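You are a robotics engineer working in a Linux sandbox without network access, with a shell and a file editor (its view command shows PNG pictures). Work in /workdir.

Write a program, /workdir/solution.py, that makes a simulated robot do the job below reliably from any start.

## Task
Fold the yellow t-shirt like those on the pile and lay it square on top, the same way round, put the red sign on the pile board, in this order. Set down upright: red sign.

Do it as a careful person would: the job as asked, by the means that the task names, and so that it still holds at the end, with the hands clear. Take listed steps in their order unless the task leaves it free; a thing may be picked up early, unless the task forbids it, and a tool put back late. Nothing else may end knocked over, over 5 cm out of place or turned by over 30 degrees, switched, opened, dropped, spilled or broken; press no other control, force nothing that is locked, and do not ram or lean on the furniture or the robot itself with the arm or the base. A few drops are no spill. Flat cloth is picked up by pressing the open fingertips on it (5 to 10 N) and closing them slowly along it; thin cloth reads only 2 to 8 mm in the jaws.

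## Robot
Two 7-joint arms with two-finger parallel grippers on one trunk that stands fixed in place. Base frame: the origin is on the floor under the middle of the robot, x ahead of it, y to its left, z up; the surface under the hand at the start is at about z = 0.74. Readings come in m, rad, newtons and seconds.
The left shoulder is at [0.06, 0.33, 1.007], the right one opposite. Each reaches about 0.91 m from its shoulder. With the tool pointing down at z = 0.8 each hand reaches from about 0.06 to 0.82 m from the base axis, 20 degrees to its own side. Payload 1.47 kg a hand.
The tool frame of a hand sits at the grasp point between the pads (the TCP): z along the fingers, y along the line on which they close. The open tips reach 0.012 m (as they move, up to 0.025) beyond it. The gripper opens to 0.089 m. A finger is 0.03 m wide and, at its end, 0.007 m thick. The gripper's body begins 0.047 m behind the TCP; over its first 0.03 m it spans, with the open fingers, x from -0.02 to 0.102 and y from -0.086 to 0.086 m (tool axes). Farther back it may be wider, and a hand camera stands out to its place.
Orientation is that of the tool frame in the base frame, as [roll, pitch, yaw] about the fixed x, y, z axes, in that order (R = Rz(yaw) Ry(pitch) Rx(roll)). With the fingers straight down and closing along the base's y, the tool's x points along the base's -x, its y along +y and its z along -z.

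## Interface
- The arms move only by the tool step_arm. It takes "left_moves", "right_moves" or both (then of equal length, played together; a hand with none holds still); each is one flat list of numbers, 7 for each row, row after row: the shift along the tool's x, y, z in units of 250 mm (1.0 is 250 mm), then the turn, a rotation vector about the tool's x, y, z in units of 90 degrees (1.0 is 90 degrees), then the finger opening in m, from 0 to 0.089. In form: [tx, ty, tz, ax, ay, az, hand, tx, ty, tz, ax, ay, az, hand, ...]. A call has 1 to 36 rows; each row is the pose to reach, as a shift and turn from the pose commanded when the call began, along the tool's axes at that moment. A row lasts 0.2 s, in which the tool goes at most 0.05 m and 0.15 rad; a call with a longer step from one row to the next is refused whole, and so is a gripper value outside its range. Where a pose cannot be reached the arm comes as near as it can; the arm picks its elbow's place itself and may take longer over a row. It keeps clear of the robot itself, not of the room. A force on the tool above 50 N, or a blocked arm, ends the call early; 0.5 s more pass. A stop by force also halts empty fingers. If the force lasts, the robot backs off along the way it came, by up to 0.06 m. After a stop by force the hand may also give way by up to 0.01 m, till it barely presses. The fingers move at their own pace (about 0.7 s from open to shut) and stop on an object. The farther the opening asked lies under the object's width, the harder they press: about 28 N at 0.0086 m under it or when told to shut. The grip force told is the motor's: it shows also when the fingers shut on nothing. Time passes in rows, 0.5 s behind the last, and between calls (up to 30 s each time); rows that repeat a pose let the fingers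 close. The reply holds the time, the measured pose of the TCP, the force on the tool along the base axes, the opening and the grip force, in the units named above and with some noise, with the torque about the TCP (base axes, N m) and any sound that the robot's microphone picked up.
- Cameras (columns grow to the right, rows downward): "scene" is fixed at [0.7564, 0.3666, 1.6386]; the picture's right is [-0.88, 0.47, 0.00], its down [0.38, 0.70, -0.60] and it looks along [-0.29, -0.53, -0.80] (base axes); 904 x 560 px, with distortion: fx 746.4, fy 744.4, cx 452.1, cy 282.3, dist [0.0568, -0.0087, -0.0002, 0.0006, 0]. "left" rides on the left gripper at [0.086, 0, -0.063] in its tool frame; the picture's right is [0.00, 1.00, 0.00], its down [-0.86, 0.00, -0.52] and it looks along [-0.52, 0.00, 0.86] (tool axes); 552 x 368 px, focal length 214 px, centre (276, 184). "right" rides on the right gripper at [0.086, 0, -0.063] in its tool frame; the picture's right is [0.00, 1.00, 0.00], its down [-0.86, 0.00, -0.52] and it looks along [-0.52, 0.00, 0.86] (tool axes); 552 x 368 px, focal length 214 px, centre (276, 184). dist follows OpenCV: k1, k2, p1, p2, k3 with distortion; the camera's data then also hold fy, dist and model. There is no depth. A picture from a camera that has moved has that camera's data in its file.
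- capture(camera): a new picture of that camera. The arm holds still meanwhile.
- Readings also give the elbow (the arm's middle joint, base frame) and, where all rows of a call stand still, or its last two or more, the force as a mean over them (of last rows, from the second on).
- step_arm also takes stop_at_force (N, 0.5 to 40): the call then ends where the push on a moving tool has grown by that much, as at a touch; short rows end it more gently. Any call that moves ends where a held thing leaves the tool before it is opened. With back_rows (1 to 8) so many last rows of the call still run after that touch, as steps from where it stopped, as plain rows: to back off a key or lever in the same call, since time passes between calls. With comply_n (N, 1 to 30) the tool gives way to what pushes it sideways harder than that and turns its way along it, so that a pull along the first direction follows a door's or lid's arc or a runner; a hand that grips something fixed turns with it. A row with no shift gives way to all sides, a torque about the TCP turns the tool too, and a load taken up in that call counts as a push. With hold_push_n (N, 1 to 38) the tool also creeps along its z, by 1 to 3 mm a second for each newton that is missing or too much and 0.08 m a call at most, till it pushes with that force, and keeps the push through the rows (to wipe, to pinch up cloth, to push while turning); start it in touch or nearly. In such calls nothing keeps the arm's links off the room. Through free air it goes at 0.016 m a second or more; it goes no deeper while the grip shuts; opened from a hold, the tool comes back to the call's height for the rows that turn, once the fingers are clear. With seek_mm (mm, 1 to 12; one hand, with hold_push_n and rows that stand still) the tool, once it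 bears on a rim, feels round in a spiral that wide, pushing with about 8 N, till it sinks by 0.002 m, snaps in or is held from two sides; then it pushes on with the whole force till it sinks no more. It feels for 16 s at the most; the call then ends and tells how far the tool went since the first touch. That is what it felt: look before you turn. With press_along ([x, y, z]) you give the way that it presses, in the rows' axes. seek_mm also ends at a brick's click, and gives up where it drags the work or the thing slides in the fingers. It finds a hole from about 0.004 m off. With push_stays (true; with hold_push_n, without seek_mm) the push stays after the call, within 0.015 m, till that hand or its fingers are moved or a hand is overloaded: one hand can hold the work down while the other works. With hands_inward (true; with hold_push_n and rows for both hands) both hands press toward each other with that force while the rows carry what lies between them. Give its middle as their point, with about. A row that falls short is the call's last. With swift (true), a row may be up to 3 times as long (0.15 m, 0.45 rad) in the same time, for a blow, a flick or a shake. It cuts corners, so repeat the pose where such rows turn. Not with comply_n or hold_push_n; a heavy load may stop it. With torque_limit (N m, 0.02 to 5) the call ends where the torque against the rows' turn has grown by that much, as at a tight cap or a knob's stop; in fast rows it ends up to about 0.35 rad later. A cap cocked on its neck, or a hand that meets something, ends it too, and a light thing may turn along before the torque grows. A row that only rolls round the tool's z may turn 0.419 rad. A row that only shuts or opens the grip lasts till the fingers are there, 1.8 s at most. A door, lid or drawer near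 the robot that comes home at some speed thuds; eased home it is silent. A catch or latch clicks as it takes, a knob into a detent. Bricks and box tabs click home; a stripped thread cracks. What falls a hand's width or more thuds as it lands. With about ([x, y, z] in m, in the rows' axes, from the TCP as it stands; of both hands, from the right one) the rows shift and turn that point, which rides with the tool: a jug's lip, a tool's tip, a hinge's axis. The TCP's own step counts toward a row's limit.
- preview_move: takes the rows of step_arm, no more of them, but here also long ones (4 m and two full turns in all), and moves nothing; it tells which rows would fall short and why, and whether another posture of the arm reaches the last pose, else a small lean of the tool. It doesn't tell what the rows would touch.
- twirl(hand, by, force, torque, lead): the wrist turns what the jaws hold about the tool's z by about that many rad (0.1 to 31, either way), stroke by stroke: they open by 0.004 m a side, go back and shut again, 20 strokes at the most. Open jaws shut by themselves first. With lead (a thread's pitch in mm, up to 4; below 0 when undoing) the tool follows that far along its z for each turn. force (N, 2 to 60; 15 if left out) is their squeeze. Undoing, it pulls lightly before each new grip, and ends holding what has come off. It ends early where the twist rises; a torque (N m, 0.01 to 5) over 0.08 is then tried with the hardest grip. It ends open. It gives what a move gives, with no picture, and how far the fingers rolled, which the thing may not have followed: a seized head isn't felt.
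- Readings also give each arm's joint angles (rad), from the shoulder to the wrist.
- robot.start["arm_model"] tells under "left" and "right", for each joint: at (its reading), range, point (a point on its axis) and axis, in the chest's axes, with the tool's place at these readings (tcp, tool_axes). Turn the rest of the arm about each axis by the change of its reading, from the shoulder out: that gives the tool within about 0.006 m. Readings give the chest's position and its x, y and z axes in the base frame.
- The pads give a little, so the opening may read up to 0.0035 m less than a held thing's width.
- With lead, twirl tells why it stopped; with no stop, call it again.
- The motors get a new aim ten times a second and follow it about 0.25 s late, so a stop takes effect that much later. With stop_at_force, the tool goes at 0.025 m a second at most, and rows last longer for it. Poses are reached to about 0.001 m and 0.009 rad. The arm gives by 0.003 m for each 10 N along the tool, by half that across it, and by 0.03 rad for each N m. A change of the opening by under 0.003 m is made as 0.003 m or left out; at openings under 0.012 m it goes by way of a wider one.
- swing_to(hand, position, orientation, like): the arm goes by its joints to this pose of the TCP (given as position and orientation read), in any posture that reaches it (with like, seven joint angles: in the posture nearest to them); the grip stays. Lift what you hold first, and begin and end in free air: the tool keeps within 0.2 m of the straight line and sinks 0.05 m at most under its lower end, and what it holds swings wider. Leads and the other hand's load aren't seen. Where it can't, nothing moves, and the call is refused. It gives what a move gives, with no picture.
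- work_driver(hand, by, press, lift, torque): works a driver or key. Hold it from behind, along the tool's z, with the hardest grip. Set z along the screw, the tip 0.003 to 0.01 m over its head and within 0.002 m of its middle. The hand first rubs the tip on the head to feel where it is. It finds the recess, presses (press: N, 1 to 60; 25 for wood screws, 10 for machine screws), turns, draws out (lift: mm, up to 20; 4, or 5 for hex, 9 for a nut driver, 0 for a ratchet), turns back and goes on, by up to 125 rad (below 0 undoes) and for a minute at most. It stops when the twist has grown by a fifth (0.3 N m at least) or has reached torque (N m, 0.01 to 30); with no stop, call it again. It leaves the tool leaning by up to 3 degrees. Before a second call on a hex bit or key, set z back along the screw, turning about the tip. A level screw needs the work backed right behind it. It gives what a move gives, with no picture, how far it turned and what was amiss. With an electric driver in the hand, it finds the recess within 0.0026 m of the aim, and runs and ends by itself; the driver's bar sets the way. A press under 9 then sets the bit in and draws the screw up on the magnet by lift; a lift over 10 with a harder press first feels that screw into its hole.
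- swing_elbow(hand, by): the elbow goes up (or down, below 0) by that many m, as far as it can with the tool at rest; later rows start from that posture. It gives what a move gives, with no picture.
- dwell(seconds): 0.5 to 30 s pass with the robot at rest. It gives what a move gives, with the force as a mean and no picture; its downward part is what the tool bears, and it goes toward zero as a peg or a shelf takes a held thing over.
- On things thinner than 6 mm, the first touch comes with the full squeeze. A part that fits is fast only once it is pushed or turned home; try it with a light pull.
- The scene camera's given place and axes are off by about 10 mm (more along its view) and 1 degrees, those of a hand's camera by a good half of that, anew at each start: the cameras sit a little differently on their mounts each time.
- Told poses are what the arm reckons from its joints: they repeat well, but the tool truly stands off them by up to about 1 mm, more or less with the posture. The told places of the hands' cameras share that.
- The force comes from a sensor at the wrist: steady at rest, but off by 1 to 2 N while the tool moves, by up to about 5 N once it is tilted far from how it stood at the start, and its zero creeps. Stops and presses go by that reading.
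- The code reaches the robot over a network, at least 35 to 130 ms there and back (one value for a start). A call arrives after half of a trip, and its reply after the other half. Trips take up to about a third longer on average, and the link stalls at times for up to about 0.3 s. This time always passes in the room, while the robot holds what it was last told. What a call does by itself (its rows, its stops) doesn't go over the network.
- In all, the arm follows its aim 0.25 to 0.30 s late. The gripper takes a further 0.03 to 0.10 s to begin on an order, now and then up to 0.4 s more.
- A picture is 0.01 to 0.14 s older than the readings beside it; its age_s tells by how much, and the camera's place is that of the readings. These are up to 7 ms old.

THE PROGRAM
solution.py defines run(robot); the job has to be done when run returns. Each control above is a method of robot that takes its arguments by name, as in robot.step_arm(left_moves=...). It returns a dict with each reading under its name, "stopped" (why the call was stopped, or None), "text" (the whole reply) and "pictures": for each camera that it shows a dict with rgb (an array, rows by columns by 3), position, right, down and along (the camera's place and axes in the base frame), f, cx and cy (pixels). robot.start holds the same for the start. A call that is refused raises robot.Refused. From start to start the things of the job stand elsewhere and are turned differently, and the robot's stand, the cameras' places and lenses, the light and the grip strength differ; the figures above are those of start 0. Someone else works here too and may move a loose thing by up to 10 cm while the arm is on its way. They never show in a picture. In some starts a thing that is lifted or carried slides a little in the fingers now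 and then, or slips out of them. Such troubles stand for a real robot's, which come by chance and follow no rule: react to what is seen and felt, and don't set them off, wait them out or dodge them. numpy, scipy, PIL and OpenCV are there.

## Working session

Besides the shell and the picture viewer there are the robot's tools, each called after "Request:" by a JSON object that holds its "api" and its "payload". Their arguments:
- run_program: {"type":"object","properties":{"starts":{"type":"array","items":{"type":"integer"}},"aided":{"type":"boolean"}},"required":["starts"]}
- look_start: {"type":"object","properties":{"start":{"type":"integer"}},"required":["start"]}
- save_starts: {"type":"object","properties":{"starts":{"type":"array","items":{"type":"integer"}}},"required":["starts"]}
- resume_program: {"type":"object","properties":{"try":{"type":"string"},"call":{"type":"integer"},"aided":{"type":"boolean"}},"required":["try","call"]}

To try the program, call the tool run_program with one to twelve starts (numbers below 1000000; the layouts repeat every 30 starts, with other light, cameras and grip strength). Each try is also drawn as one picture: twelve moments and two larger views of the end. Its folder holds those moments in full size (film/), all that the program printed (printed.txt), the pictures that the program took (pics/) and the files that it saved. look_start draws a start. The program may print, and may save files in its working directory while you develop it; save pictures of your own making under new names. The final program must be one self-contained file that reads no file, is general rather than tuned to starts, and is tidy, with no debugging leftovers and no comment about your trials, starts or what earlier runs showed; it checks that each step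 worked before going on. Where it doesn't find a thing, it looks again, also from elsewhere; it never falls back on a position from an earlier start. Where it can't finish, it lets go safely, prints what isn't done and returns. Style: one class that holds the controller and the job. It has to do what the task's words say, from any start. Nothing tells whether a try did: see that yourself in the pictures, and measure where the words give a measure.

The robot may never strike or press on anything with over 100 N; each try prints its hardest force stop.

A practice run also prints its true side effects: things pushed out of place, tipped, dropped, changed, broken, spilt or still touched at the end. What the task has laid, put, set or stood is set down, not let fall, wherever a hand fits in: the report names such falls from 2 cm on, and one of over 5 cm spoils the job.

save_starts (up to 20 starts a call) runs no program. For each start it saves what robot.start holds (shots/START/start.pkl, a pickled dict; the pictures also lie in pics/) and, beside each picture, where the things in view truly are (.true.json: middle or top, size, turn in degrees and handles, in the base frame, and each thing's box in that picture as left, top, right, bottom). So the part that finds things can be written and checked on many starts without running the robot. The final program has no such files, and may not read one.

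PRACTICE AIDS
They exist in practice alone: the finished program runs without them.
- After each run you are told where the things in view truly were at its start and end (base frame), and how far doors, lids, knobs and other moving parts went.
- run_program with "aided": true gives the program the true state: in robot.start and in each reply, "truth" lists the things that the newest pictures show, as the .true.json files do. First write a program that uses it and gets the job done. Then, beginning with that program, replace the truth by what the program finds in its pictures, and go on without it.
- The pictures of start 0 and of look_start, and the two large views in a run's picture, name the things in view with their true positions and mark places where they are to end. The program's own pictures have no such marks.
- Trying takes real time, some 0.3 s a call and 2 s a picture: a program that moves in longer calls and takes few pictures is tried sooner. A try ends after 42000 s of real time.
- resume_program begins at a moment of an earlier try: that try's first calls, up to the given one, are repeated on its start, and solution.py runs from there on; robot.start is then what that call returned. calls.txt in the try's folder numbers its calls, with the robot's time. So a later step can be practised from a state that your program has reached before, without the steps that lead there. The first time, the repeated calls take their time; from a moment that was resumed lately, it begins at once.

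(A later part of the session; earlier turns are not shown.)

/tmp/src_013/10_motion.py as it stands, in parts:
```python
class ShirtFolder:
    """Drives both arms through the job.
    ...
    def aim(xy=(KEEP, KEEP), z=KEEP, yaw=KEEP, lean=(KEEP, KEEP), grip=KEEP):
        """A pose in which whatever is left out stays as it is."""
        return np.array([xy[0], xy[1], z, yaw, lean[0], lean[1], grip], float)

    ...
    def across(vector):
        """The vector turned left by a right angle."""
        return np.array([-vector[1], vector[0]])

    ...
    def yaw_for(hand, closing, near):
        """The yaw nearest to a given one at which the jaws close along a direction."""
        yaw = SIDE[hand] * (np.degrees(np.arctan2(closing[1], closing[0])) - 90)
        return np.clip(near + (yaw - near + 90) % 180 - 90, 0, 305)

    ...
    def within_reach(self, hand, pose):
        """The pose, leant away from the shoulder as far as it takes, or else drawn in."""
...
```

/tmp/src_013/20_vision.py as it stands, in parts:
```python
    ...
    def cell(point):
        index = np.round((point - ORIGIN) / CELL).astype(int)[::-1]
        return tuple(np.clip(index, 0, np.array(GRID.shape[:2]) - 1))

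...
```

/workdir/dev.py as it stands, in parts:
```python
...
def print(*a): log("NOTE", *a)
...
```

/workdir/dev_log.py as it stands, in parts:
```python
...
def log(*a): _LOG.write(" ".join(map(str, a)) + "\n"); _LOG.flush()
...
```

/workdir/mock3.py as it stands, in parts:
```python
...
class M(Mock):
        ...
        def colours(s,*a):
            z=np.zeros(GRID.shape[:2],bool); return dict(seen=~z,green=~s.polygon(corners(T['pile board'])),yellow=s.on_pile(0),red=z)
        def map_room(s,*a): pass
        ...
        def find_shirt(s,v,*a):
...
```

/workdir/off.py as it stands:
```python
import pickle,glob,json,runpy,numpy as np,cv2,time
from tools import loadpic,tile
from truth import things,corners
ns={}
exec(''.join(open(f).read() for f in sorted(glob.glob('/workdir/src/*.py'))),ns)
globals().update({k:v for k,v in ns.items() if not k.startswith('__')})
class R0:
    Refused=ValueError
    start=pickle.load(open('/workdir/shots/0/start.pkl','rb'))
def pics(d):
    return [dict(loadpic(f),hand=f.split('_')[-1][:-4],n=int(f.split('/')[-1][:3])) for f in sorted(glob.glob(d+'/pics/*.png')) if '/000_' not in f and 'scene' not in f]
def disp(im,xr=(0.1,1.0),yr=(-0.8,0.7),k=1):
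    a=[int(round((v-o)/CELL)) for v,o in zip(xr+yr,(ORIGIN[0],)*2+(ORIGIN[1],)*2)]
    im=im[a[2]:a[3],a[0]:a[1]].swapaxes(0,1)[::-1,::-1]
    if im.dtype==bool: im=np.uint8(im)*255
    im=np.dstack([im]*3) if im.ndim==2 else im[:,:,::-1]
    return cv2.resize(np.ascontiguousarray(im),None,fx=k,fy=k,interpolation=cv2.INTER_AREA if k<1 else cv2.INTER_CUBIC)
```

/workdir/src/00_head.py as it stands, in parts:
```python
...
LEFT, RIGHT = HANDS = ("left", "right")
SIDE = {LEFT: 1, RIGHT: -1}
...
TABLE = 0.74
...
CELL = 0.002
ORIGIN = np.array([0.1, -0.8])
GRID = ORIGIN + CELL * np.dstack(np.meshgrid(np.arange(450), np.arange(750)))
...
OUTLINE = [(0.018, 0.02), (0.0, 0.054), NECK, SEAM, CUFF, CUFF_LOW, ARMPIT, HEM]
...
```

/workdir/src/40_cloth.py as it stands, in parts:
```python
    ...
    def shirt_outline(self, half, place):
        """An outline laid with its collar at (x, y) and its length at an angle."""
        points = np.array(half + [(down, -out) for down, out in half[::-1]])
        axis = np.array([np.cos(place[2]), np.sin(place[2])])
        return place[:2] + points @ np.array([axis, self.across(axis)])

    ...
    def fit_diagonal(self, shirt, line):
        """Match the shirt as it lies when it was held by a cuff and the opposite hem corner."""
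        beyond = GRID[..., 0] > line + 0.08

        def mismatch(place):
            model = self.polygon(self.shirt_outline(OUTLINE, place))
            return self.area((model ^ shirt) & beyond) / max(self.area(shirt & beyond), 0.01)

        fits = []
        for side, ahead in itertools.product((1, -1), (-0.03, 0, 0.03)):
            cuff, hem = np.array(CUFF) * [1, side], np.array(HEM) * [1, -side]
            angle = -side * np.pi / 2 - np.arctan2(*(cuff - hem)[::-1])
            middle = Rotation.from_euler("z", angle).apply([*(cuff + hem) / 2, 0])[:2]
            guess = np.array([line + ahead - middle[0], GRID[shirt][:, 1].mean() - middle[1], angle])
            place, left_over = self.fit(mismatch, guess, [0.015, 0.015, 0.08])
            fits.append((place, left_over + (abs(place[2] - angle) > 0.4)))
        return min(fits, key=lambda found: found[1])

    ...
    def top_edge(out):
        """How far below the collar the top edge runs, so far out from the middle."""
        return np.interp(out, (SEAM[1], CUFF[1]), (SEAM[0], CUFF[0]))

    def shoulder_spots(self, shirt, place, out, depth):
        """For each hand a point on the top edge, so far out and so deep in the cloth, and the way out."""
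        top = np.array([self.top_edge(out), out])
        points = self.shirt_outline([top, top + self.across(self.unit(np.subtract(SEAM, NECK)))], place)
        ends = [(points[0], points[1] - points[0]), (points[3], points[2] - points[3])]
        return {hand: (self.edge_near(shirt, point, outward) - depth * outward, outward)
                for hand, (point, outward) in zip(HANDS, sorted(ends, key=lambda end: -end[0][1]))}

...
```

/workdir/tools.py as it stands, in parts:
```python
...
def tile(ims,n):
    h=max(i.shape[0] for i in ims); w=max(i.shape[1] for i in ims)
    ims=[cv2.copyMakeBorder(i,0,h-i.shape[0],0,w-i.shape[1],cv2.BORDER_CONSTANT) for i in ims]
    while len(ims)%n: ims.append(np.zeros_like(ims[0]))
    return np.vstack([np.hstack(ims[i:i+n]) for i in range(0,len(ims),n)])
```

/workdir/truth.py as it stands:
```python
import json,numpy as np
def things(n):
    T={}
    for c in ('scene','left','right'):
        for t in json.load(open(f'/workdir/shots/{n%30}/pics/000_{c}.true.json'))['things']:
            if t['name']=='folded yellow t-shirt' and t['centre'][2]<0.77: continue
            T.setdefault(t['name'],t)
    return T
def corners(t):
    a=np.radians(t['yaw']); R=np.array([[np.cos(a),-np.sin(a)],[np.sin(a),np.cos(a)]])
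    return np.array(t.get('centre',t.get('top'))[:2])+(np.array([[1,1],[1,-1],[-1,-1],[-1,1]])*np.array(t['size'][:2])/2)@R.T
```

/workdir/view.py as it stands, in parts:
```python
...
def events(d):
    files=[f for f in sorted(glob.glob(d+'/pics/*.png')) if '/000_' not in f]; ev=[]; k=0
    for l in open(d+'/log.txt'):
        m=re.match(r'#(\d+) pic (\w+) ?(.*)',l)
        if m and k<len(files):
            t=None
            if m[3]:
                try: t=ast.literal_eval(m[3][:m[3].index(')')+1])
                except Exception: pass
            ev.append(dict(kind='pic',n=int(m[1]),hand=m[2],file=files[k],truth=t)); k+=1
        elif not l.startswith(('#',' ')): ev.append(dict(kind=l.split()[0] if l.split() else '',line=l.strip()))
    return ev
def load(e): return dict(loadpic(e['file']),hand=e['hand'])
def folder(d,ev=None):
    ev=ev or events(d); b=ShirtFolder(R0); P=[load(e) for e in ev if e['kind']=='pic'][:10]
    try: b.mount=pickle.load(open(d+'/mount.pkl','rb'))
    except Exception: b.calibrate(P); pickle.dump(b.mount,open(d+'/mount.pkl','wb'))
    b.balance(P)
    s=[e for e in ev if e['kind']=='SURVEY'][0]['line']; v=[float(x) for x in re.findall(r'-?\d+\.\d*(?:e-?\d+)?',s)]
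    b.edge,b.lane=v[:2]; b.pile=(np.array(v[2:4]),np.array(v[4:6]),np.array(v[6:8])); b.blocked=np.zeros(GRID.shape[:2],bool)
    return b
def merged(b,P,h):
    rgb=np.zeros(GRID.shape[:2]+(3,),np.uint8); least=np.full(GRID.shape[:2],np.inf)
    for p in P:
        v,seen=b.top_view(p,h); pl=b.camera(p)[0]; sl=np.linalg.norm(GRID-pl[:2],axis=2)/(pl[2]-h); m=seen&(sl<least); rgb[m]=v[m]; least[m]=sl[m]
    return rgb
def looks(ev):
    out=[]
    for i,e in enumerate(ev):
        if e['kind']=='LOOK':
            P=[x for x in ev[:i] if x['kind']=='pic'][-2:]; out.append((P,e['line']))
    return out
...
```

```bash
cd /workdir && cat > a.py <<'E'
from view import *
ims=[]
for n,ks in ((1045,(130,146,277,373,432)),(1020,(204,230,366)),(1028,(72,84,199,260)),(1026,(211,)),(1032,(612,)),(1027,(222,))):
    d=f'runs/014_start{n}'; ev=events(d); b=folder(d,ev)
    P=[load(e) for e in ev if e['kind']=='pic'][:10]; b.map_room(b.colours(P,TABLE))
    for i,e in enumerate(ev):
        if e['kind']=='FIT':
            Q=[x for x in ev[:i] if x['kind']=='pic'][-2:]
            if Q[1]['n'] not in ks: continue
            P=[load(q) for q in Q]; view=b.colours(P,TABLE+0.004); shirt=b.find_shirt(view)
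            place,f2=b.fit_diagonal(shirt,b.edge+0.07)
            rgb=merged(b,P,TABLE+0.004)
            cv2.polylines(rgb,[np.int32((b.shirt_outline(OUTLINE,place)-ORIGIN)/CELL)],True,(255,0,0),1)
            for p in b.shirt_outline([(b.top_edge(.145),.145)],place): cv2.circle(rgb,tuple(int(v) for v in b.cell(p)[::-1]),3,(0,0,255),-1)
            im=disp(rgb,(b.edge-.02,b.edge+.48),(b.lane-.33,b.lane+.33),0.95); cv2.putText(im,f"{n} #{Q[1]['n']} {e['line'].split()[-1]} {f2:.3f}",(3,12),0,0.45,(255,255,255),1); ims.append(im)
cv2.imwrite('v/a.png',tile(ims,5))
E
python a.py; python - <<'E'
import glob,re
for d in sorted(glob.glob('/workdir/runs/01[234]_start*')):
    L=open(d+'/log.txt').read().split('\n'); out=[]; on=False
    for i,l in enumerate(L):
        if l.startswith('HALF'): on=True
        if on and l.startswith('PINCH'):
            j=i-1 if l.endswith('True') else i-2
            w=re.findall(r'w=(\S+)',L[j]); f=re.findall(r'f=\[.*?, .*?, (.*?)\]',L[j])
            out.append('/'.join('%.1f'%(1e3*float(x)) for x in w)+'('+'/'.join(f)+')')
            if l.endswith('True'): on=False
        if l.startswith('NOTE package'): out.append('m'+l.split()[-1][3:])
        if l.startswith('NOTE offset'): out.append('o'+l.split()[-1][3:]+' |')
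    if out: print(d[14:].replace('_start',':'),*out)
E
```

```text
012:10 1.5/0.0(4.5/3.5) 2.5/2.5(5.1/4.7) m18 o32 | 2.5/2.8(4.8/4.0) m23 o19 |
012:13 2.4/2.4(3.5/4.3) m21 o24 | 3.5/3.5(3.1/5.4) m26 o10 |
012:15 3.8/3.2(4.7/5.3) m24 o19 |
012:17 2.7/2.1(4.6/3.8) m28 2.4/2.7(4.7/4.7) m21 o11 |
012:20 2.9/2.0(4.7/4.8) m20 o21 |
012:4 2.7/3.0(5.9/4.4) m15 o24 | 2.7/3.4(4.5/4.8) m27 o08 |
012:5 1.7/2.5(5.4/4.7) m17 o40 | 2.8/3.1(5.5/5.5) m30 o06 |
012:6 2.8/1.7(5.2/3.8) m35 2.8/1.7(4.5/4.5) m32 o31 |
012:8 3.3/3.3(4.0/3.9) m29 2.9/2.4(2.8/4.9) m22 o26 |
013:15 3.2/2.4(5.3/4.3) m19 o14 |
013:16 1.6/2.0(3.4/4.3) m18 o16 |
013:18 1.6/1.6(3.5/3.6) m34 o23 |
013:21 2.8/2.0(6.6/2.9) m22 o13 |
013:23 2.2/0.0(5.2/3.9) 3.3/1.9(6.0/4.0) m25 o16 |
013:26 2.3/1.9(4.4/3.3) m20 o13 |
013:27 2.5/2.9(5.7/3.6) m19 o08 |
013:28 2.3/2.3(4.1/3.5) m15 o10 |
013:9 2.9/2.5(3.7/3.9) m25 o15 |
014:1020 2.8/0.0(4.9/3.4) 3.2/2.0(4.1/2.8) m28 3.2/1.6(3.1/4.1) m26
014:1026 3.2/2.7(4.3/3.9) m18 o20 | 2.7/2.4(3.7/3.8) m20 o10 |
014:1027 2.9/1.3(5.3/3.6)
014:1028 2.1/3.7(5.0/4.5) m18 o13 |
014:1032 2.8/2.3(4.5/3.4) m22 2.3/2.3(4.6/3.3) m24 2.1/2.8(4.2/4.5) m23 2.1/2.1(4.6/4.2) m25 o23 |
014:1038 2.7/2.1(4.3/4.2) m18 o06 |
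014:1039 2.7/2.4(4.6/6.6) m22 o12 |
014:1040 3.3/1.9(3.2/4.0) m19 o13 |
014:1042 0.0/2.0(3.4/4.8) 2.3/2.0(4.4/5.1) m19 o14 |
014:1044 3.2/1.6(6.1/3.6) m27 o13 |
014:1045 2.4/2.4(4.9/2.5) m25 o13 |
014:1047 2.4/0.0(6.1/4.2) 3.2/1.0(4.8/3.9) 2.1/2.8(5.4/4.0) m24 o22 | 2.8/2.4(4.2/4.2) m22 o07 |
```

View /workdir/v/a.png

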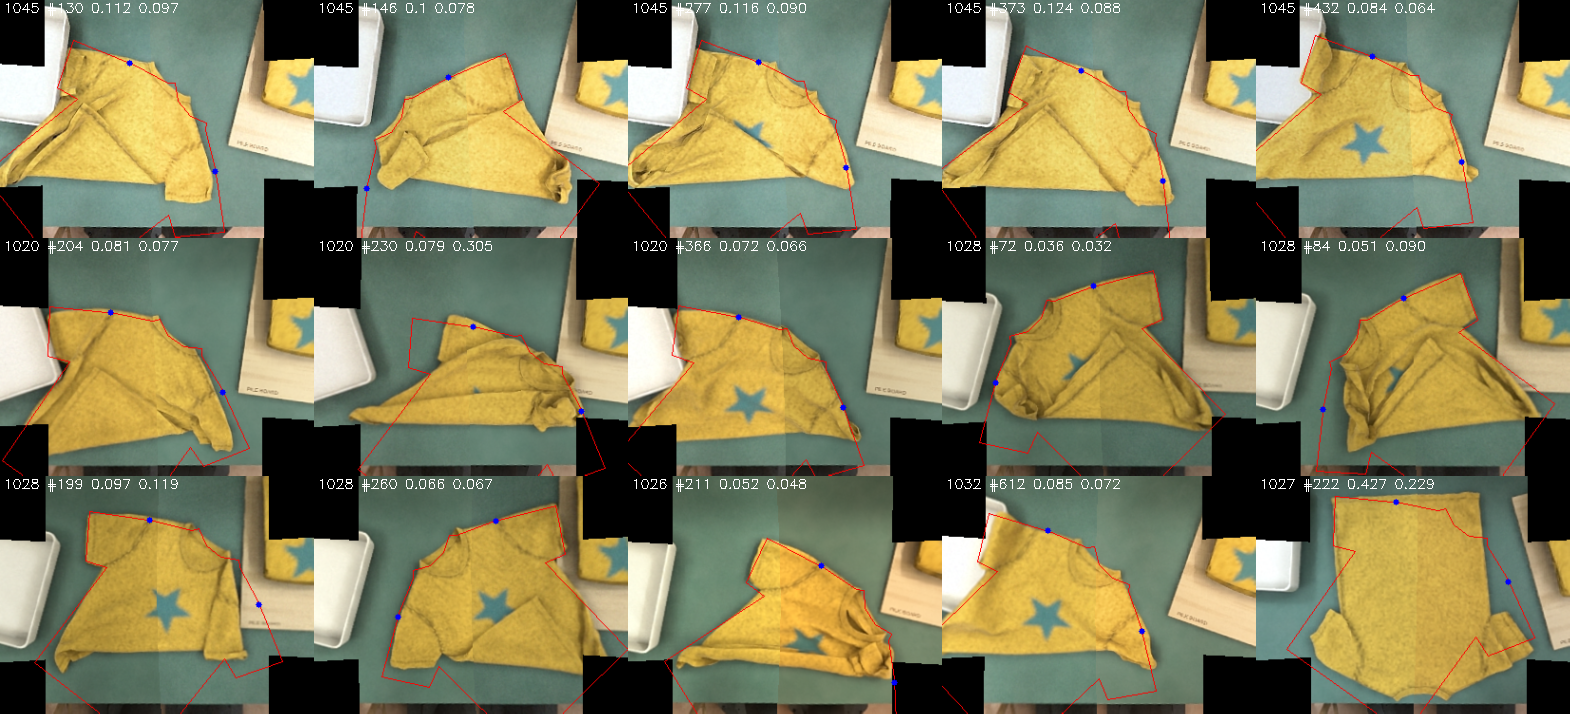

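```bash
cd /workdir && sed -i "s|files=\[f for f in sorted(glob.glob(d+'/pics/\*.png')) if|files=[f for f in sorted(glob.glob(d+'/pics/*.png'),key=lambda f:int(f.split('/')[-1].split('_')[0])) if|" view.py && python - <<'E'
C='/workdir/src/40_cloth.py'; s=open(C).read()
a="        beyond = GRID[..., 0] > line + 0.08\n"
assert s.count(a)==1
open(C,'w').write(s.replace(a,"        beyond = (GRID[..., 0] > line + 0.08) & (self.room > 0.01)\n"))
E
cat > a.py <<'E'
from view import *
ims=[]
for d in sorted(glob.glob('runs/014_start*')):
    ev=events(d); b=folder(d,ev)
    P=[load(e) for e in ev if e['kind']=='pic'][:10]; b.map_room(b.colours(P,TABLE))
    F=[i for i,e in enumerate(ev) if e['kind']=='FIT']
    def st(i):
        Q=[x for x in ev[:i] if x['kind']=='pic'][-2:]; P=[load(q) for q in Q]; view=b.colours(P,TABLE+0.004); shirt=b.find_shirt(view)
        place,f2=b.fit_diagonal(shirt,b.edge+0.075)
        try: tips=[t for t,_ in b.shoulder_spots(shirt,place,.145,-.017).values()]; t=min(tips,key=lambda t:t[0]); r='y %4d x %3d room %3d'%(1e3*(t[1]-b.lane),1e3*(t[0]-b.edge),1e3*b.room[b.cell(t)])
        except RuntimeError: r='noedge'
        return '#%d %s->%.3f %s'%(Q[1]['n'],ev[i]['line'].split()[-1],f2,r),P,place
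    for i,j in zip(F,F[1:]):
        a=[e['line'] for e in ev[i:j] if e.get('line','').startswith('NOTE aside')]
        if a:
            s,P,place=st(j); print(d[14:],st(i)[0],'|',a[0][5:],'|',s)
            rgb=merged(b,P,TABLE+0.004); cv2.polylines(rgb,[np.int32((b.shirt_outline(OUTLINE,place)-ORIGIN)/CELL)],True,(255,0,0),1)
            if abs(float(a[0].split()[-1]))>0.09: ims.append(disp(rgb,(b.edge-.02,b.edge+.48),(b.lane-.33,b.lane+.33),0.8))
d='runs/014_start1020'; ev=events(d); b=folder(d,ev)
ims+=[disp(merged(b,[load(p) for p in P],TABLE+0.004),(b.edge-.02,b.edge+.48),(b.lane-.33,b.lane+.33),0.8) for P,l in looks(ev) if P[0]['n']>445]
cv2.imwrite('v/a.png',tile(ims,6))
E
python a.py
```

```text
1020 #70 0.057->0.020 y  198 x 201 room -35 | aside -0.070 | #85 0.072->0.029 y  137 x 178 room  25
1020 #191 0.027->0.012 y -244 x 186 room -10 | aside 0.099 | #204 0.081->0.037 y -135 x 165 room  22
1020 #313 0.052->0.025 y  220 x 170 room -32 | aside -0.071 | #326 0.068->0.028 y  151 x 180 room  11
1020 #351 0.049->0.026 y -247 x 192 room -10 | aside 0.095 | #366 0.072->0.043 y -126 x 151 room  32
1026 #336 0.035->0.029 y -218 x 189 room -10 | aside 0.052 | #349 0.032->0.034 y -176 x 117 room  69
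1027 #58 0.058->0.041 y -289 x 109 room  -2 | aside 0.005 | #70 0.043->0.045 y -251 x 113 room  29
1028 #72 0.036->0.014 y  231 x 180 room -26 | aside -0.074 | #84 0.051->0.055 noedge
1028 #248 0.036->0.028 y  248 x 161 room -35 | aside -0.057 | #260 0.066->0.024 y  158 x 198 room  39
1032 #274 0.025->0.016 y  246 x 190 room -26 | aside -0.041 | #286 0.024->0.024 y  213 x 171 room   9
1032 #437 0.039->0.029 y -240 x 189 room -10 | aside 0.112 | #451 0.067->0.016 y -105 x 201 room  40
1032 #598 0.036->0.022 y -229 x 175 room -10 | aside 0.120 | #612 0.085->0.014 y  -98 x 196 room  47
1038 #93 0.032->0.024 y -246 x 148 room  -1 | aside 0.025 | #106 0.04->0.028 y -210 x 169 room  24
1039 #70 0.057->0.054 y  209 x 190 room -35 | aside -0.050 | #85 0.066->0.058 y  161 x 181 room  11
1040 #56 0.088->0.084 y -255 x  99 room -10 | aside 0.028 | #69 0.039->0.034 y -217 x 130 room  21
1042 #82 0.043->0.038 y -242 x 167 room -10 | aside 0.043 | #95 0.033->0.038 y -208 x 155 room  22
1045 #115 0.045->0.022 y -239 x 165 room -10 | aside 0.101 | #130 0.112->0.036 y -111 x 180 room  26
1045 #262 0.032->0.022 y -241 x 161 room -10 | aside 0.110 | #277 0.116->0.018 y -127 x 199 room  13
1045 #360 0.041->0.027 y -238 x 191 room -10 | aside 0.102 | #373 0.124->0.018 y -134 x 171 room   4
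1045 #417 0.062->0.048 y -212 x 179 room -10 | aside 0.104 | #432 0.084->0.032 y -114 x 186 room  24
```

View /workdir/v/a.png

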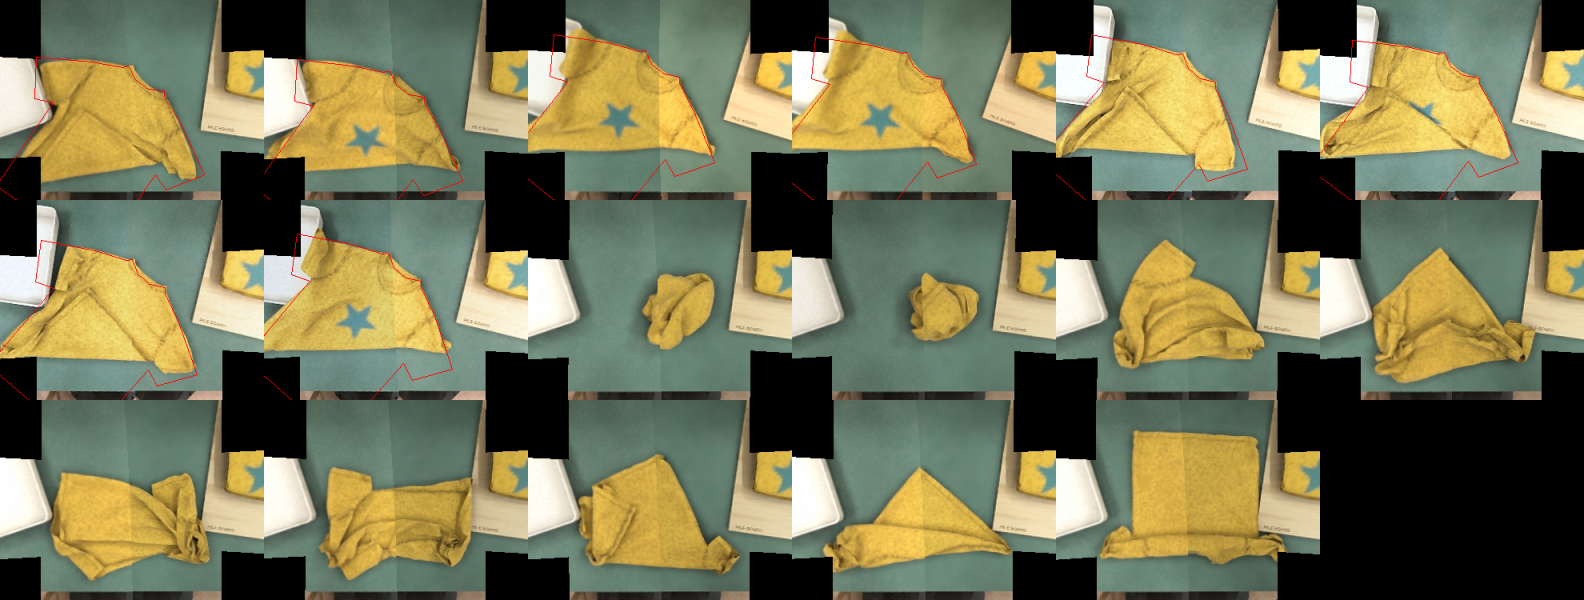

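```bash
cd /workdir && cat kin.py | head -50; cat > a.py <<'E'
from off import *
b=ShirtFolder(R0)
for n in range(30):
    T=things(n)
    if 'folded yellow t-shirt' in T: p=T['folded yellow t-shirt']; a=np.radians(p['yaw']+90); middle=np.array(p['centre'][:2])
    else: p=T['pile board']; a=np.radians(p['yaw']+91); middle=np.array(p['centre'][:2])+0.046*np.array([np.cos(a),np.sin(a)])
    ahead=np.array([np.cos(a),np.sin(a)])
    def over(hand,along,z,lean): return b.aim(middle + along * ahead + SIDE[hand] * 0.062 * b.across(ahead), z, b.yaw_for(hand, ahead, 270), lean * ahead - SIDE[hand] * 8 * b.across(ahead),0)
    out=[]
    for along0,z,lean in ((0.127,1.01,60),(-0.042,0.84,15),(-0.082,0.81,10)):
        al=along0
        while True:
            p=over(LEFT,al,z,lean); q=b.within_reach(LEFT,p)
            if np.allclose(p[:2],q[:2]): break
            al-=0.003
        out.append('%3d lean %s'%(1e3*(along0-al),q[4:6].round()))
    print(n,middle.round(3),round(np.degrees(a)),*out)
E
python a.py | awk '$0 !~ /\] -?[0-9]+ +0 lean/'
```

```text
import pickle,numpy as np
from scipy.spatial.transform import Rotation as Rot
from base import down,frame
S=pickle.load(open('/workdir/shots/0/start.pkl','rb'))
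M=S['arm_model']; CH=np.array([0,0,1.007])
def rod(a,t):
    K=np.array([[0,-a[2],a[1]],[a[2],0,-a[0]],[-a[1],a[0],0]]); return np.eye(3)+np.sin(t)*K+(1-np.cos(t))*K@K
def fk(h,q):
    m=M[h]; R=np.eye(3); t=np.zeros(3); P=[];A=[]
    for i in range(7):
        a=np.array(m['axis'][i]); a/=np.linalg.norm(a); p=np.array(m['point'][i])
        P.append(R@p+t+CH); A.append(R@a)
        r=rod(a,q[i]-m['at'][i]); t=R@(p-r@p)+t; R=R@r
    return R@np.array(m['tcp'])+t+CH, R@np.array(m['tool_axes']).T, np.array(P),np.array(A)
def ik(h,p,R,q=None,it=100):
    m=M[h]; q=np.array(M['left']['at'] if q is None and h=='left' else (m['at'] if q is None else q)); rg=np.array(m['range'])
    for _ in range(it):
        x,r,P,A=fk(h,q); e=np.r_[np.array(p)-x,0.3*Rot.from_matrix(R@r.T).as_rotvec()]
        if np.linalg.norm(e)<3e-4: break
        J=np.vstack([np.cross(A,x-P).T,0.3*A.T])
        d=J.T@np.linalg.solve(J@J.T+4e-4*np.eye(6),e); d*=min(1,0.2/np.abs(d).max())
        q=np.clip(q+d,rg[:,0]+.03,rg[:,1]-.03)
    return q,np.linalg.norm(e)
if __name__=='__main__':
    for pitch in (0,30,45,60,90):
        for yaw in (0,-45,-90):
            out=[]
            for xy in ((0.4,0.08),(0.5,0.08),(0.5,0.3),(0.6,0.2),(0.7,0.2),(0.78,0.2),(0.7,-0.2)):
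                zs=[z for z in np.arange(0.75,1.8,0.05) if ik('left',[*xy,z],down(yaw,pitch),it=60)[1]<1e-3]
                out.append(f'{xy}:{min(zs):.2f}-{max(zs):.2f}' if zs else f'{xy}:none')
            print(pitch,yaw,*out)
0 [ 0.684 -0.316] -7  57 lean [ 57. -41.]   0 lean [ 21. -17.]   0 lean [ 13. -14.]
4 [ 0.641 -0.321] -9  24 lean [ 56. -47.]   0 lean [ 16. -13.]   0 lean [ 9. -9.]
6 [ 0.657 -0.313] -13  42 lean [ 56. -41.]   0 lean [ 17. -16.]   0 lean [  9. -11.]
8 [ 0.756 -0.236] -1  57 lean [ 61. -33.]   0 lean [ 22. -15.]   0 lean [ 15. -12.]
12 [ 0.736 -0.252] -16  72 lean [ 59. -40.]   0 lean [ 22. -19.]   0 lean [ 12. -14.]
14 [ 0.649 -0.318] -11  33 lean [ 56. -47.]   0 lean [ 17. -15.]   0 lean [ 10. -11.]
17 [ 0.685 -0.317] 5  30 lean [ 58. -43.]   0 lean [ 23. -16.]   0 lean [ 16. -13.]
21 [ 0.656 -0.328] -4  33 lean [ 56. -44.]   0 lean [ 19. -15.]   0 lean [ 12. -12.]
25 [ 0.637 -0.294] -12   9 lean [ 57. -40.]   0 lean [ 13. -11.]   0 lean [  8. -10.]
26 [ 0.646 -0.304] -10  18 lean [ 57. -44.]   0 lean [ 15. -12.]   0 lean [  8. -10.]
28 [ 0.665 -0.312] -2  24 lean [ 58. -42.]   0 lean [ 18. -13.]   0 lean [ 12. -11.]
```

```bash
cd /workdir && ls runs/013_start28/pics | tail -4; python - <<'E'
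import json,glob,re,collections
f=sorted(glob.glob('/workdir/shots/0/pics/*scene*.true.json'))[0]
j=json.load(open(f)); j=j if isinstance(j,list) else j.get('things',j)
for t in j:
    if 'shirt' in t['name']: print(t)
c=collections.Counter()
for d in glob.glob('/workdir/runs/01[234]_start*/log.txt'):
    for w,g in re.findall(r'w=(\S+) g=(\S+)',open(d).read()):
        if float(w)<0.0016: c[w]+=1
print(sorted(c.items()))
E
python piles.py 014 > /dev/null
```

```text
245_right.json
245_right.png
252_right.json
252_right.png
{'name': 'yellow t-shirt', 'centre': [0.561, 0.078, 0.774], 'corners': [[0.662, 0.084, 0.751], [0.518, 0.187, 0.749], [0.459, 0.067, 0.749], [0.626, -0.027, 0.745]], 'top_z': 0.861, 'own_corners': [[0.62, 0.084, 0.742], [0.579, 0.079, 0.741], [0.524, 0.176, 0.741], [0.607, 0.002, 0.741]], 'lies_open': 0.2, 'neck': [0.468, 0.085, 0.741], 'box': [400, 403, 581, 557]}
{'name': 'shirt basket', 'centre': [0.585, 0.359, 0.765], 'size': [0.264, 0.225, 0.05], 'yaw': -71.0, 'tilt': 0, 'foot_top_z': [0.74, 0.79], 'box': [548, 540, 611, 567]}
{'name': 'folded yellow t-shirt', 'centre': [0.684, -0.316, 0.78], 'size': [0.189, 0.229, 0.021], 'yaw': -97.0, 'tilt': 0, 'foot_top_z': [0.77, 0.79], 'box': [192, 216, 361, 347]}
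{'name': 'folded yellow t-shirt', 'centre': [0.677, -0.322, 0.759], 'size': [0.189, 0.229, 0.021], 'yaw': -99.0, 'tilt': 0, 'foot_top_z': [0.749, 0.77], 'box': [228, 224, 364, 348]}
[('0.0', 17), ('0.0007', 1), ('0.0008', 1), ('0.001', 1), ('0.0013', 1), ('0.0015', 5)]
```

View /workdir/v/a.png

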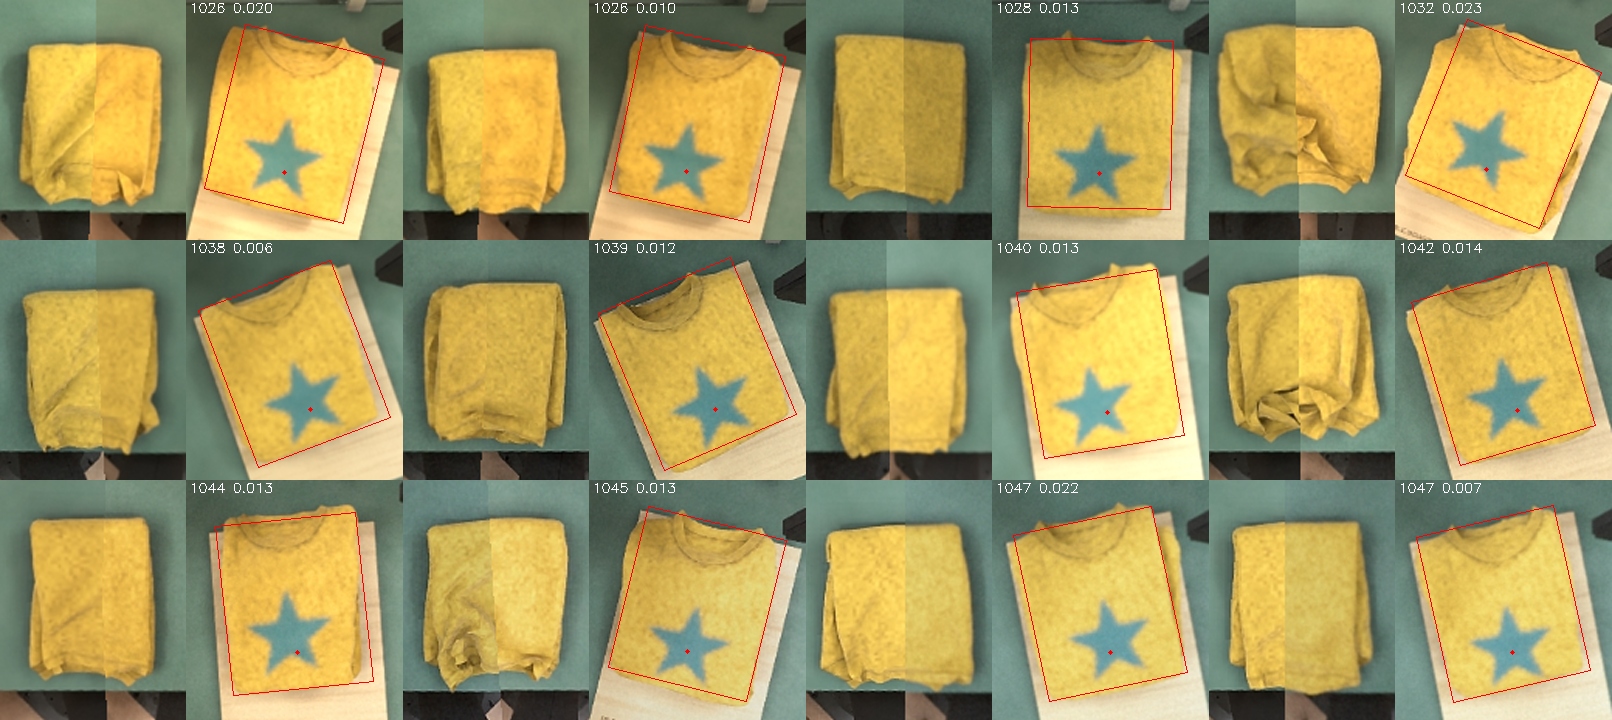

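```bash
cd /workdir && python strip.py 014 2>&1 | head -30; cat strip.py
```

```text
014/1020  65/ 70  67/ 76  66/ 79  63/ 74  67/ 54 n   0   0  [206 16 ]  90  028
014/1020  74/ 79  71/ 86  68/ 87  60/ 87  59/ 73 n   0   0  [205 163]  94  026
014/1026  85/ 81  84/ 84  81/ 82  75/ 75  80/ 54 n   0   0  [206 174]  92  018 offset 020
014/1026  84/ 84  78/ 84  74/ 81  72/ 72  72/ 53 n   0   0  [212 176]  89  020 offset 010
014/1027 109/ 63  93/ 65  90/ 65  80/ 60  74/ 57 n   0   0 
014/1028  82/ 79  81/ 82  75/ 84  70/ 81  58/ 73 n   0   0  [211 171]  92  018 offset 013
014/1032  75/ 81  76/ 77  73/ 79  71/ 67  72/ 51 n   0   0  [208 17 ]  90  022
014/1032  86/ 81  84/ 87  92/ 83  84/ 79  65/ 56 n   0   0  [218 188]  87  024
014/1032  91/ 75  84/ 88  84/ 90  80/ 87  83/ 62 n   0   0  [211 192]  88  023
014/1032  81/ 85  86/ 85  84/ 82  83/ 83 108/ 43 n   0   0  [216 206]  88  025 offset 023
014/1038  73/ 74  72/ 85  67/ 86  69/ 76  73/ 55 n   0   0  [205 171]  90  018 offset 006
014/1039  76/ 89  81/ 92  74/ 87  74/ 77  75/ 60 n   0   0  [203 178]  94  022 offset 012
014/1040  87/ 84  69/ 88  72/ 87  73/ 78  75/ 58 n   0   0  [215 178]  89  019 offset 013
014/1042  82/ 95  80/ 96  73/ 88  75/ 75  77/ 41 n   0   0  [207 187]  90  019 offset 014
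014/1044  82/ 70  78/ 67  83/ 62  82/ 56  75/ 50 n   0   0  [21 16]  90  027 offset 013
014/1045  88/ 77  82/ 83  78/ 86  77/ 82  56/ 71 n   0   0  [213 184]  86  025 offset 013
014/1047  93/ 78  86/ 77  83/ 72  77/ 62  73/ 51 n   0   0 
014/1047 106/ 70  96/ 72  86/ 72  84/ 70  81/ 61 n   0   0  [212 194]  87  024 offset 022
014/1047  89/ 80  83/ 83  77/ 78  74/ 69  76/ 55 n   0   0  [224 179]  88  022 offset 007
"""strip.py RUN: left/right extents (mm) of the lengthwise fold at several distances from the collar"""
from view import *
for run in sys.argv[1:]:
  for d in sorted(glob.glob(f'runs/{run}_start*')):
    try: ev=events(d); b=folder(d,ev)
    except Exception: continue
    tag=False
    for i,e in enumerate(ev):
        if e['kind']=='FIT': v=[float(x) for x in re.findall(r'-?\d+\.\d*',e['line'])]
        if e['kind']=='HALF': tag=True
        if e['kind']=='LOOK' and tag:
            tag=False; P=[x for x in ev[:i] if x['kind']=='pic'][-2:]; m=b.find_shirt(b.colours([load(p) for p in P],TABLE+0.006))
            c,ax=np.array(v[:2]),np.array([np.cos(v[2]),np.sin(v[2])]); down,out=b.local(c,ax); t=P[-1]['truth']
            nk=np.array(t[1][:2])-c if t else np.zeros(2)
            f=lambda x:out[m&(abs(down-x)<0.004)]
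            res=' '.join(x['line'][5:] .replace('package','') for x in ev[i:i+40] if x.get('line','').startswith(('NOTE package','NOTE offset')))
            print(d[5:].replace('_start','/').ljust(6),' '.join('%3d/%3d'%(1e3*f(x).max(),-1e3*f(x).min()) for x in (0.06,0.13,0.21,0.29,0.39)),'n %3d %3d'%(1e3*nk@ax,1e3*nk@b.across(ax)),re.sub(r'fill|misfit|0\.','',res))
```

```bash
cd /workdir && wc -l src/*.py && cat src/00_head.py src/10_motion.py
```

```text
   43 src/00_head.py
  172 src/10_motion.py
  143 src/20_vision.py
  196 src/30_table.py
  379 src/40_cloth.py
   67 src/50_job.py
 1000 total
"""Fold the loose t-shirt, lay it on the pile and stand the red sign on the pile board."""

import itertools

import cv2
import numpy as np
from scipy.optimize import least_squares, minimize
from scipy.spatial.transform import Rotation

LEFT, RIGHT = HANDS = ("left", "right")
SIDE = {LEFT: 1, RIGHT: -1}
SHOULDER = {hand: np.array([0.06, SIDE[hand] * 0.33, 1.007]) for hand in HANDS}
KEEP = np.nan
# After so many seconds a passable fold is kept, and the shirt is no longer spread anew.
LAST_REFOLD, LAST_SPREAD = 1300, 1800

TABLE = 0.74
TABLE_COLOUR = np.array([104, 130, 115])
PILE_TOP = TABLE + 0.05
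SIGN_THICK = 0.0315  # seen from above, the sign is thinner than this while it stands
TIP = 0.025  # from the TCP to the fingertips
WIDE = 0.089
POSTURE = [0.1, -0.3, 0.0, 1.8, 0.0, 1.0, -1.4]  # elbow up, wrist in mid range
# Balls (x, y, z, radius) that enclose a hand, in tool axes.
HULL = np.array([
    [0, 0.02, 0.005, 0.016], [0, -0.02, 0.005, 0.016], [0, 0.04, -0.035, 0.025],
    [0, -0.04, -0.035, 0.025], [0.075, 0, -0.075, 0.035], [0, 0, -0.1, 0.055],
    [0, 0, -0.16, 0.055], [0, 0, -0.23, 0.055],
])

# Top views are maps of the table: columns run along x, rows along y.
CELL = 0.002
ORIGIN = np.array([0.1, -0.8])
GRID = ORIGIN + CELL * np.dstack(np.meshgrid(np.arange(450), np.arange(750)))

# Half the outline of the flat shirt: (down from the collar, out from the middle).
NECK, SEAM, CUFF, CUFF_LOW = (0.012, 0.064), (0.044, 0.137), (0.113, 0.257), (0.2, 0.2)
ARMPIT, HEM = (0.183, 0.156), (0.435, 0.153)
OUTLINE = [(0.018, 0.02), (0.0, 0.054), NECK, SEAM, CUFF, CUFF_LOW, ARMPIT, HEM]
TRUNK = OUTLINE[:4] + [(0.1, 0.19), ARMPIT, HEM]
# How far from the middle the sides are creased, and how far short of the collar the hem ends.
CREASE_AT_SLEEVE, CREASE_AT_HEM, HEM_SHORT = 0.09, {LEFT: 0.06, RIGHT: 0.069}, 0.032


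class ShirtFolder:
    """Drives both arms through the job.

    A pose is [x, y, z, yaw, lean x, lean y, opening] of the fingertips. The yaw is in degrees
    and mirrored between the hands: at 0 the camera faces the robot, at 90 the other hand.
    The lean tips the fingers from straight down toward +x and +y, in degrees.
    """

    def __init__(self, robot):
        self.robot = robot
        self.reading = robot.start
        self.pose = {hand: self.aim((0, 0), 0, 90, (0, 0), WIDE) for hand in HANDS}
        self.mount = {hand: np.zeros(6) for hand in HANDS}
        self.gain = {hand: np.ones(3) for hand in HANDS}
        self.edge = self.lane = None  # the table's near edge (x), the middle of its free part (y)
        self.blocked = self.room = self.pile = self.chest = None
        self.laid_at = 0  # the x of the line along which the shirt was last let go
        self.troubles = (RuntimeError, robot.Refused)
        self.note(robot.start)

    # ---- Geometry ----

    @staticmethod
    def aim(xy=(KEEP, KEEP), z=KEEP, yaw=KEEP, lean=(KEEP, KEEP), grip=KEEP):
        """A pose in which whatever is left out stays as it is."""
        return np.array([xy[0], xy[1], z, yaw, lean[0], lean[1], grip], float)

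    @staticmethod
    def unit(vector):
        return np.asarray(vector, float) / max(np.linalg.norm(vector), 1e-9)

    @staticmethod
    def across(vector):
        """The vector turned left by a right angle."""
        return np.array([-vector[1], vector[0]])

    @staticmethod
    def toe(hand, degrees, ahead=0):
        """The lean that tips the fingers toward the other hand."""
        return ahead, -SIDE[hand] * degrees

    @staticmethod
    def yaw_for(hand, closing, near):
        """The yaw nearest to a given one at which the jaws close along a direction."""
        yaw = SIDE[hand] * (np.degrees(np.arctan2(closing[1], closing[0])) - 90)
        return np.clip(near + (yaw - near + 90) % 180 - 90, 0, 305)

    @staticmethod
    def tool(hand, pose):
        """The TCP and the tool's rotation at a pose."""
        lean = Rotation.from_rotvec([pose[5], -pose[4], 0], degrees=True)
        turn = lean * Rotation.from_euler("yz", [180, SIDE[hand] * pose[3]], degrees=True)
        return pose[:3] - turn.apply([0, 0, TIP]), turn

    def reaches(self, hand, pose):
        tcp, turn = self.tool(hand, pose)
        along = turn.apply([0, 0, 1])
        arm = tcp - SHOULDER[hand]
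        wrist = arm - 0.247 * along - 0.076 * self.unit(arm - (arm @ along) * along)
        return np.linalg.norm(wrist) < 0.638

    def within_reach(self, hand, pose):
        """The pose, leant away from the shoulder as far as it takes, or else drawn in."""
        pose = pose.copy()
        arm = pose[:3] - SHOULDER[hand]
        outward = self.unit(arm[:2])
        stretched = outward * (np.degrees(np.arccos(-self.unit(arm)[2])) - 16)
        for _ in range(150):
            if self.reaches(hand, pose):
                break
            if np.linalg.norm(stretched - pose[4:6]) > 2:
                pose[4:6] += 2 * self.unit(stretched - pose[4:6])
            else:
                pose[:2] -= 0.003 * outward
        return pose

    def clearance(self, poses):
        balls = []
        for hand in HANDS:
            tcp, turn = self.tool(hand, poses[hand])
            balls.append(tcp + turn.apply(HULL[:, :3]))
        apart = np.linalg.norm(balls[0][:, None] - balls[1], axis=2)
        return (apart - HULL[:, 3, None] - HULL[:, 3]).min()

    # ---- Motion ----

    def note(self, reply):
        """Take the hands' poses from a reply; the openings stay as they were ordered."""
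        self.reading = reply
        for hand, pose in self.pose.items():
            turn = Rotation.from_euler("xyz", reply[hand + "_orientation"])
            along = turn.apply([0, 0, 1])
            lean = self.unit(along[:2]) * np.degrees(np.arccos(np.clip(-along[2], -1, 1)))
            upright = Rotation.from_rotvec([-lean[1], lean[0], 0], degrees=True) * turn
            ahead = upright.apply([-1, 0, 0])
            yaw = SIDE[hand] * np.degrees(np.arctan2(ahead[1], ahead[0]))
            pose[:3] = reply[hand + "_position"] + TIP * along
            pose[3] += (yaw - pose[3] + 180) % 360 - 180
            pose[4:6] = lean

    def plan(self, steps):
        """Rows through the steps; a step maps hands to poses and may set "pace" and "rows"."""
        rows = [{hand: pose.copy() for hand, pose in self.pose.items()}]
        for step in steps:
            start, change = rows[-1], {}
            count = step.get("rows", 1)
            for hand in HANDS:
                goal = step.get(hand, start[hand])
                goal = np.where(np.isnan(goal), start[hand], goal)
                change[hand] = (self.within_reach(hand, goal) if hand in step else goal) - start[hand]
                way = np.linalg.norm(change[hand][:3]) / step.get("pace", 0.045)
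                turn = (abs(change[hand][3]) + np.linalg.norm(change[hand][4:6])) / 8
                count = max(count, int(np.ceil(max(way, turn))))
            for share in np.arange(1, count + 1) / count:
                rows.append({hand: start[hand] + share * change[hand] for hand in HANDS})
        return rows[1:]

    def move(self, *steps, **options):
        """Move through the steps and tell whether the hands arrived."""
        hands = [hand for hand in HANDS if any(hand in step for step in steps)]
        rows = self.plan(steps)
        if min(map(self.clearance, rows)) < min(0, self.clearance(self.pose) - 0.002):
            raise RuntimeError("the hands would meet")
        for first in range(0, len(rows), 36):
            part = rows[first:first + 36]
            moves = {}
            for hand in hands:
                tcp, turn = self.tool(hand, self.pose[hand])
                flat = moves[hand + "_moves"] = []
                for row in part:
                    to_tcp, to_turn = self.tool(hand, row[hand])
                    flat += list(turn.inv().apply(to_tcp - tcp) / 0.25)
                    flat += list((turn.inv() * to_turn).as_rotvec() / (np.pi / 2))
                    flat.append(min(max(row[hand][6], 0.0), WIDE))
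            reply = self.robot.step_arm(**moves, **options)
            self.pose = {hand: pose.copy() for hand, pose in part[-1].items()}
            self.note(reply)
            short = max(np.linalg.norm(self.pose[hand][:3] - part[-1][hand][:3]) for hand in hands)
            if reply["stopped"] or (short > 0.01 and "hold_push_n" not in options):
                return False
        return True

    def swing_home(self, hand):
        """Bring an arm into its working posture."""
        home = self.aim((0.42, SIDE[hand] * 0.3), 1.08, 90, (0, 0), self.pose[hand][6])
        tcp, turn = self.tool(hand, home)
        reply = self.robot.swing_to(hand=hand, position=tcp.tolist(), like=POSTURE,
                                    orientation=turn.as_euler("xyz").tolist())
        self.pose[hand] = home
        self.note(reply)

    def unwind(self):
        """Swing an empty arm back once its shoulder has crept round toward the end of its range."""
        empty = [hand for hand in HANDS if not self.holds(hand)]
        for hand in empty:
            if abs(self.reading[hand + "_joint angles"][0]) > 0.75:
                self.move({other: self.rest(other) for other in empty})
                self.swing_home(hand)

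    def holds(self, hand):
        return self.pose[hand][6] < 0.001 and self.reading[hand + "_width"] > 0.0008

    def carry(self, *steps, **options):
        """Move with something in the hands, which has to stay there."""
        loaded = [hand for hand in HANDS if self.holds(hand)]
        if not self.move(*steps, **options) or not all(map(self.holds, loaded)):
            raise RuntimeError("the load slipped or the arm was stopped")

    def rest(self, hand):
        return self.aim((self.edge + 0.16, self.lane + SIDE[hand] * 0.38), 1.03, 90, (0, 0), WIDE)
```

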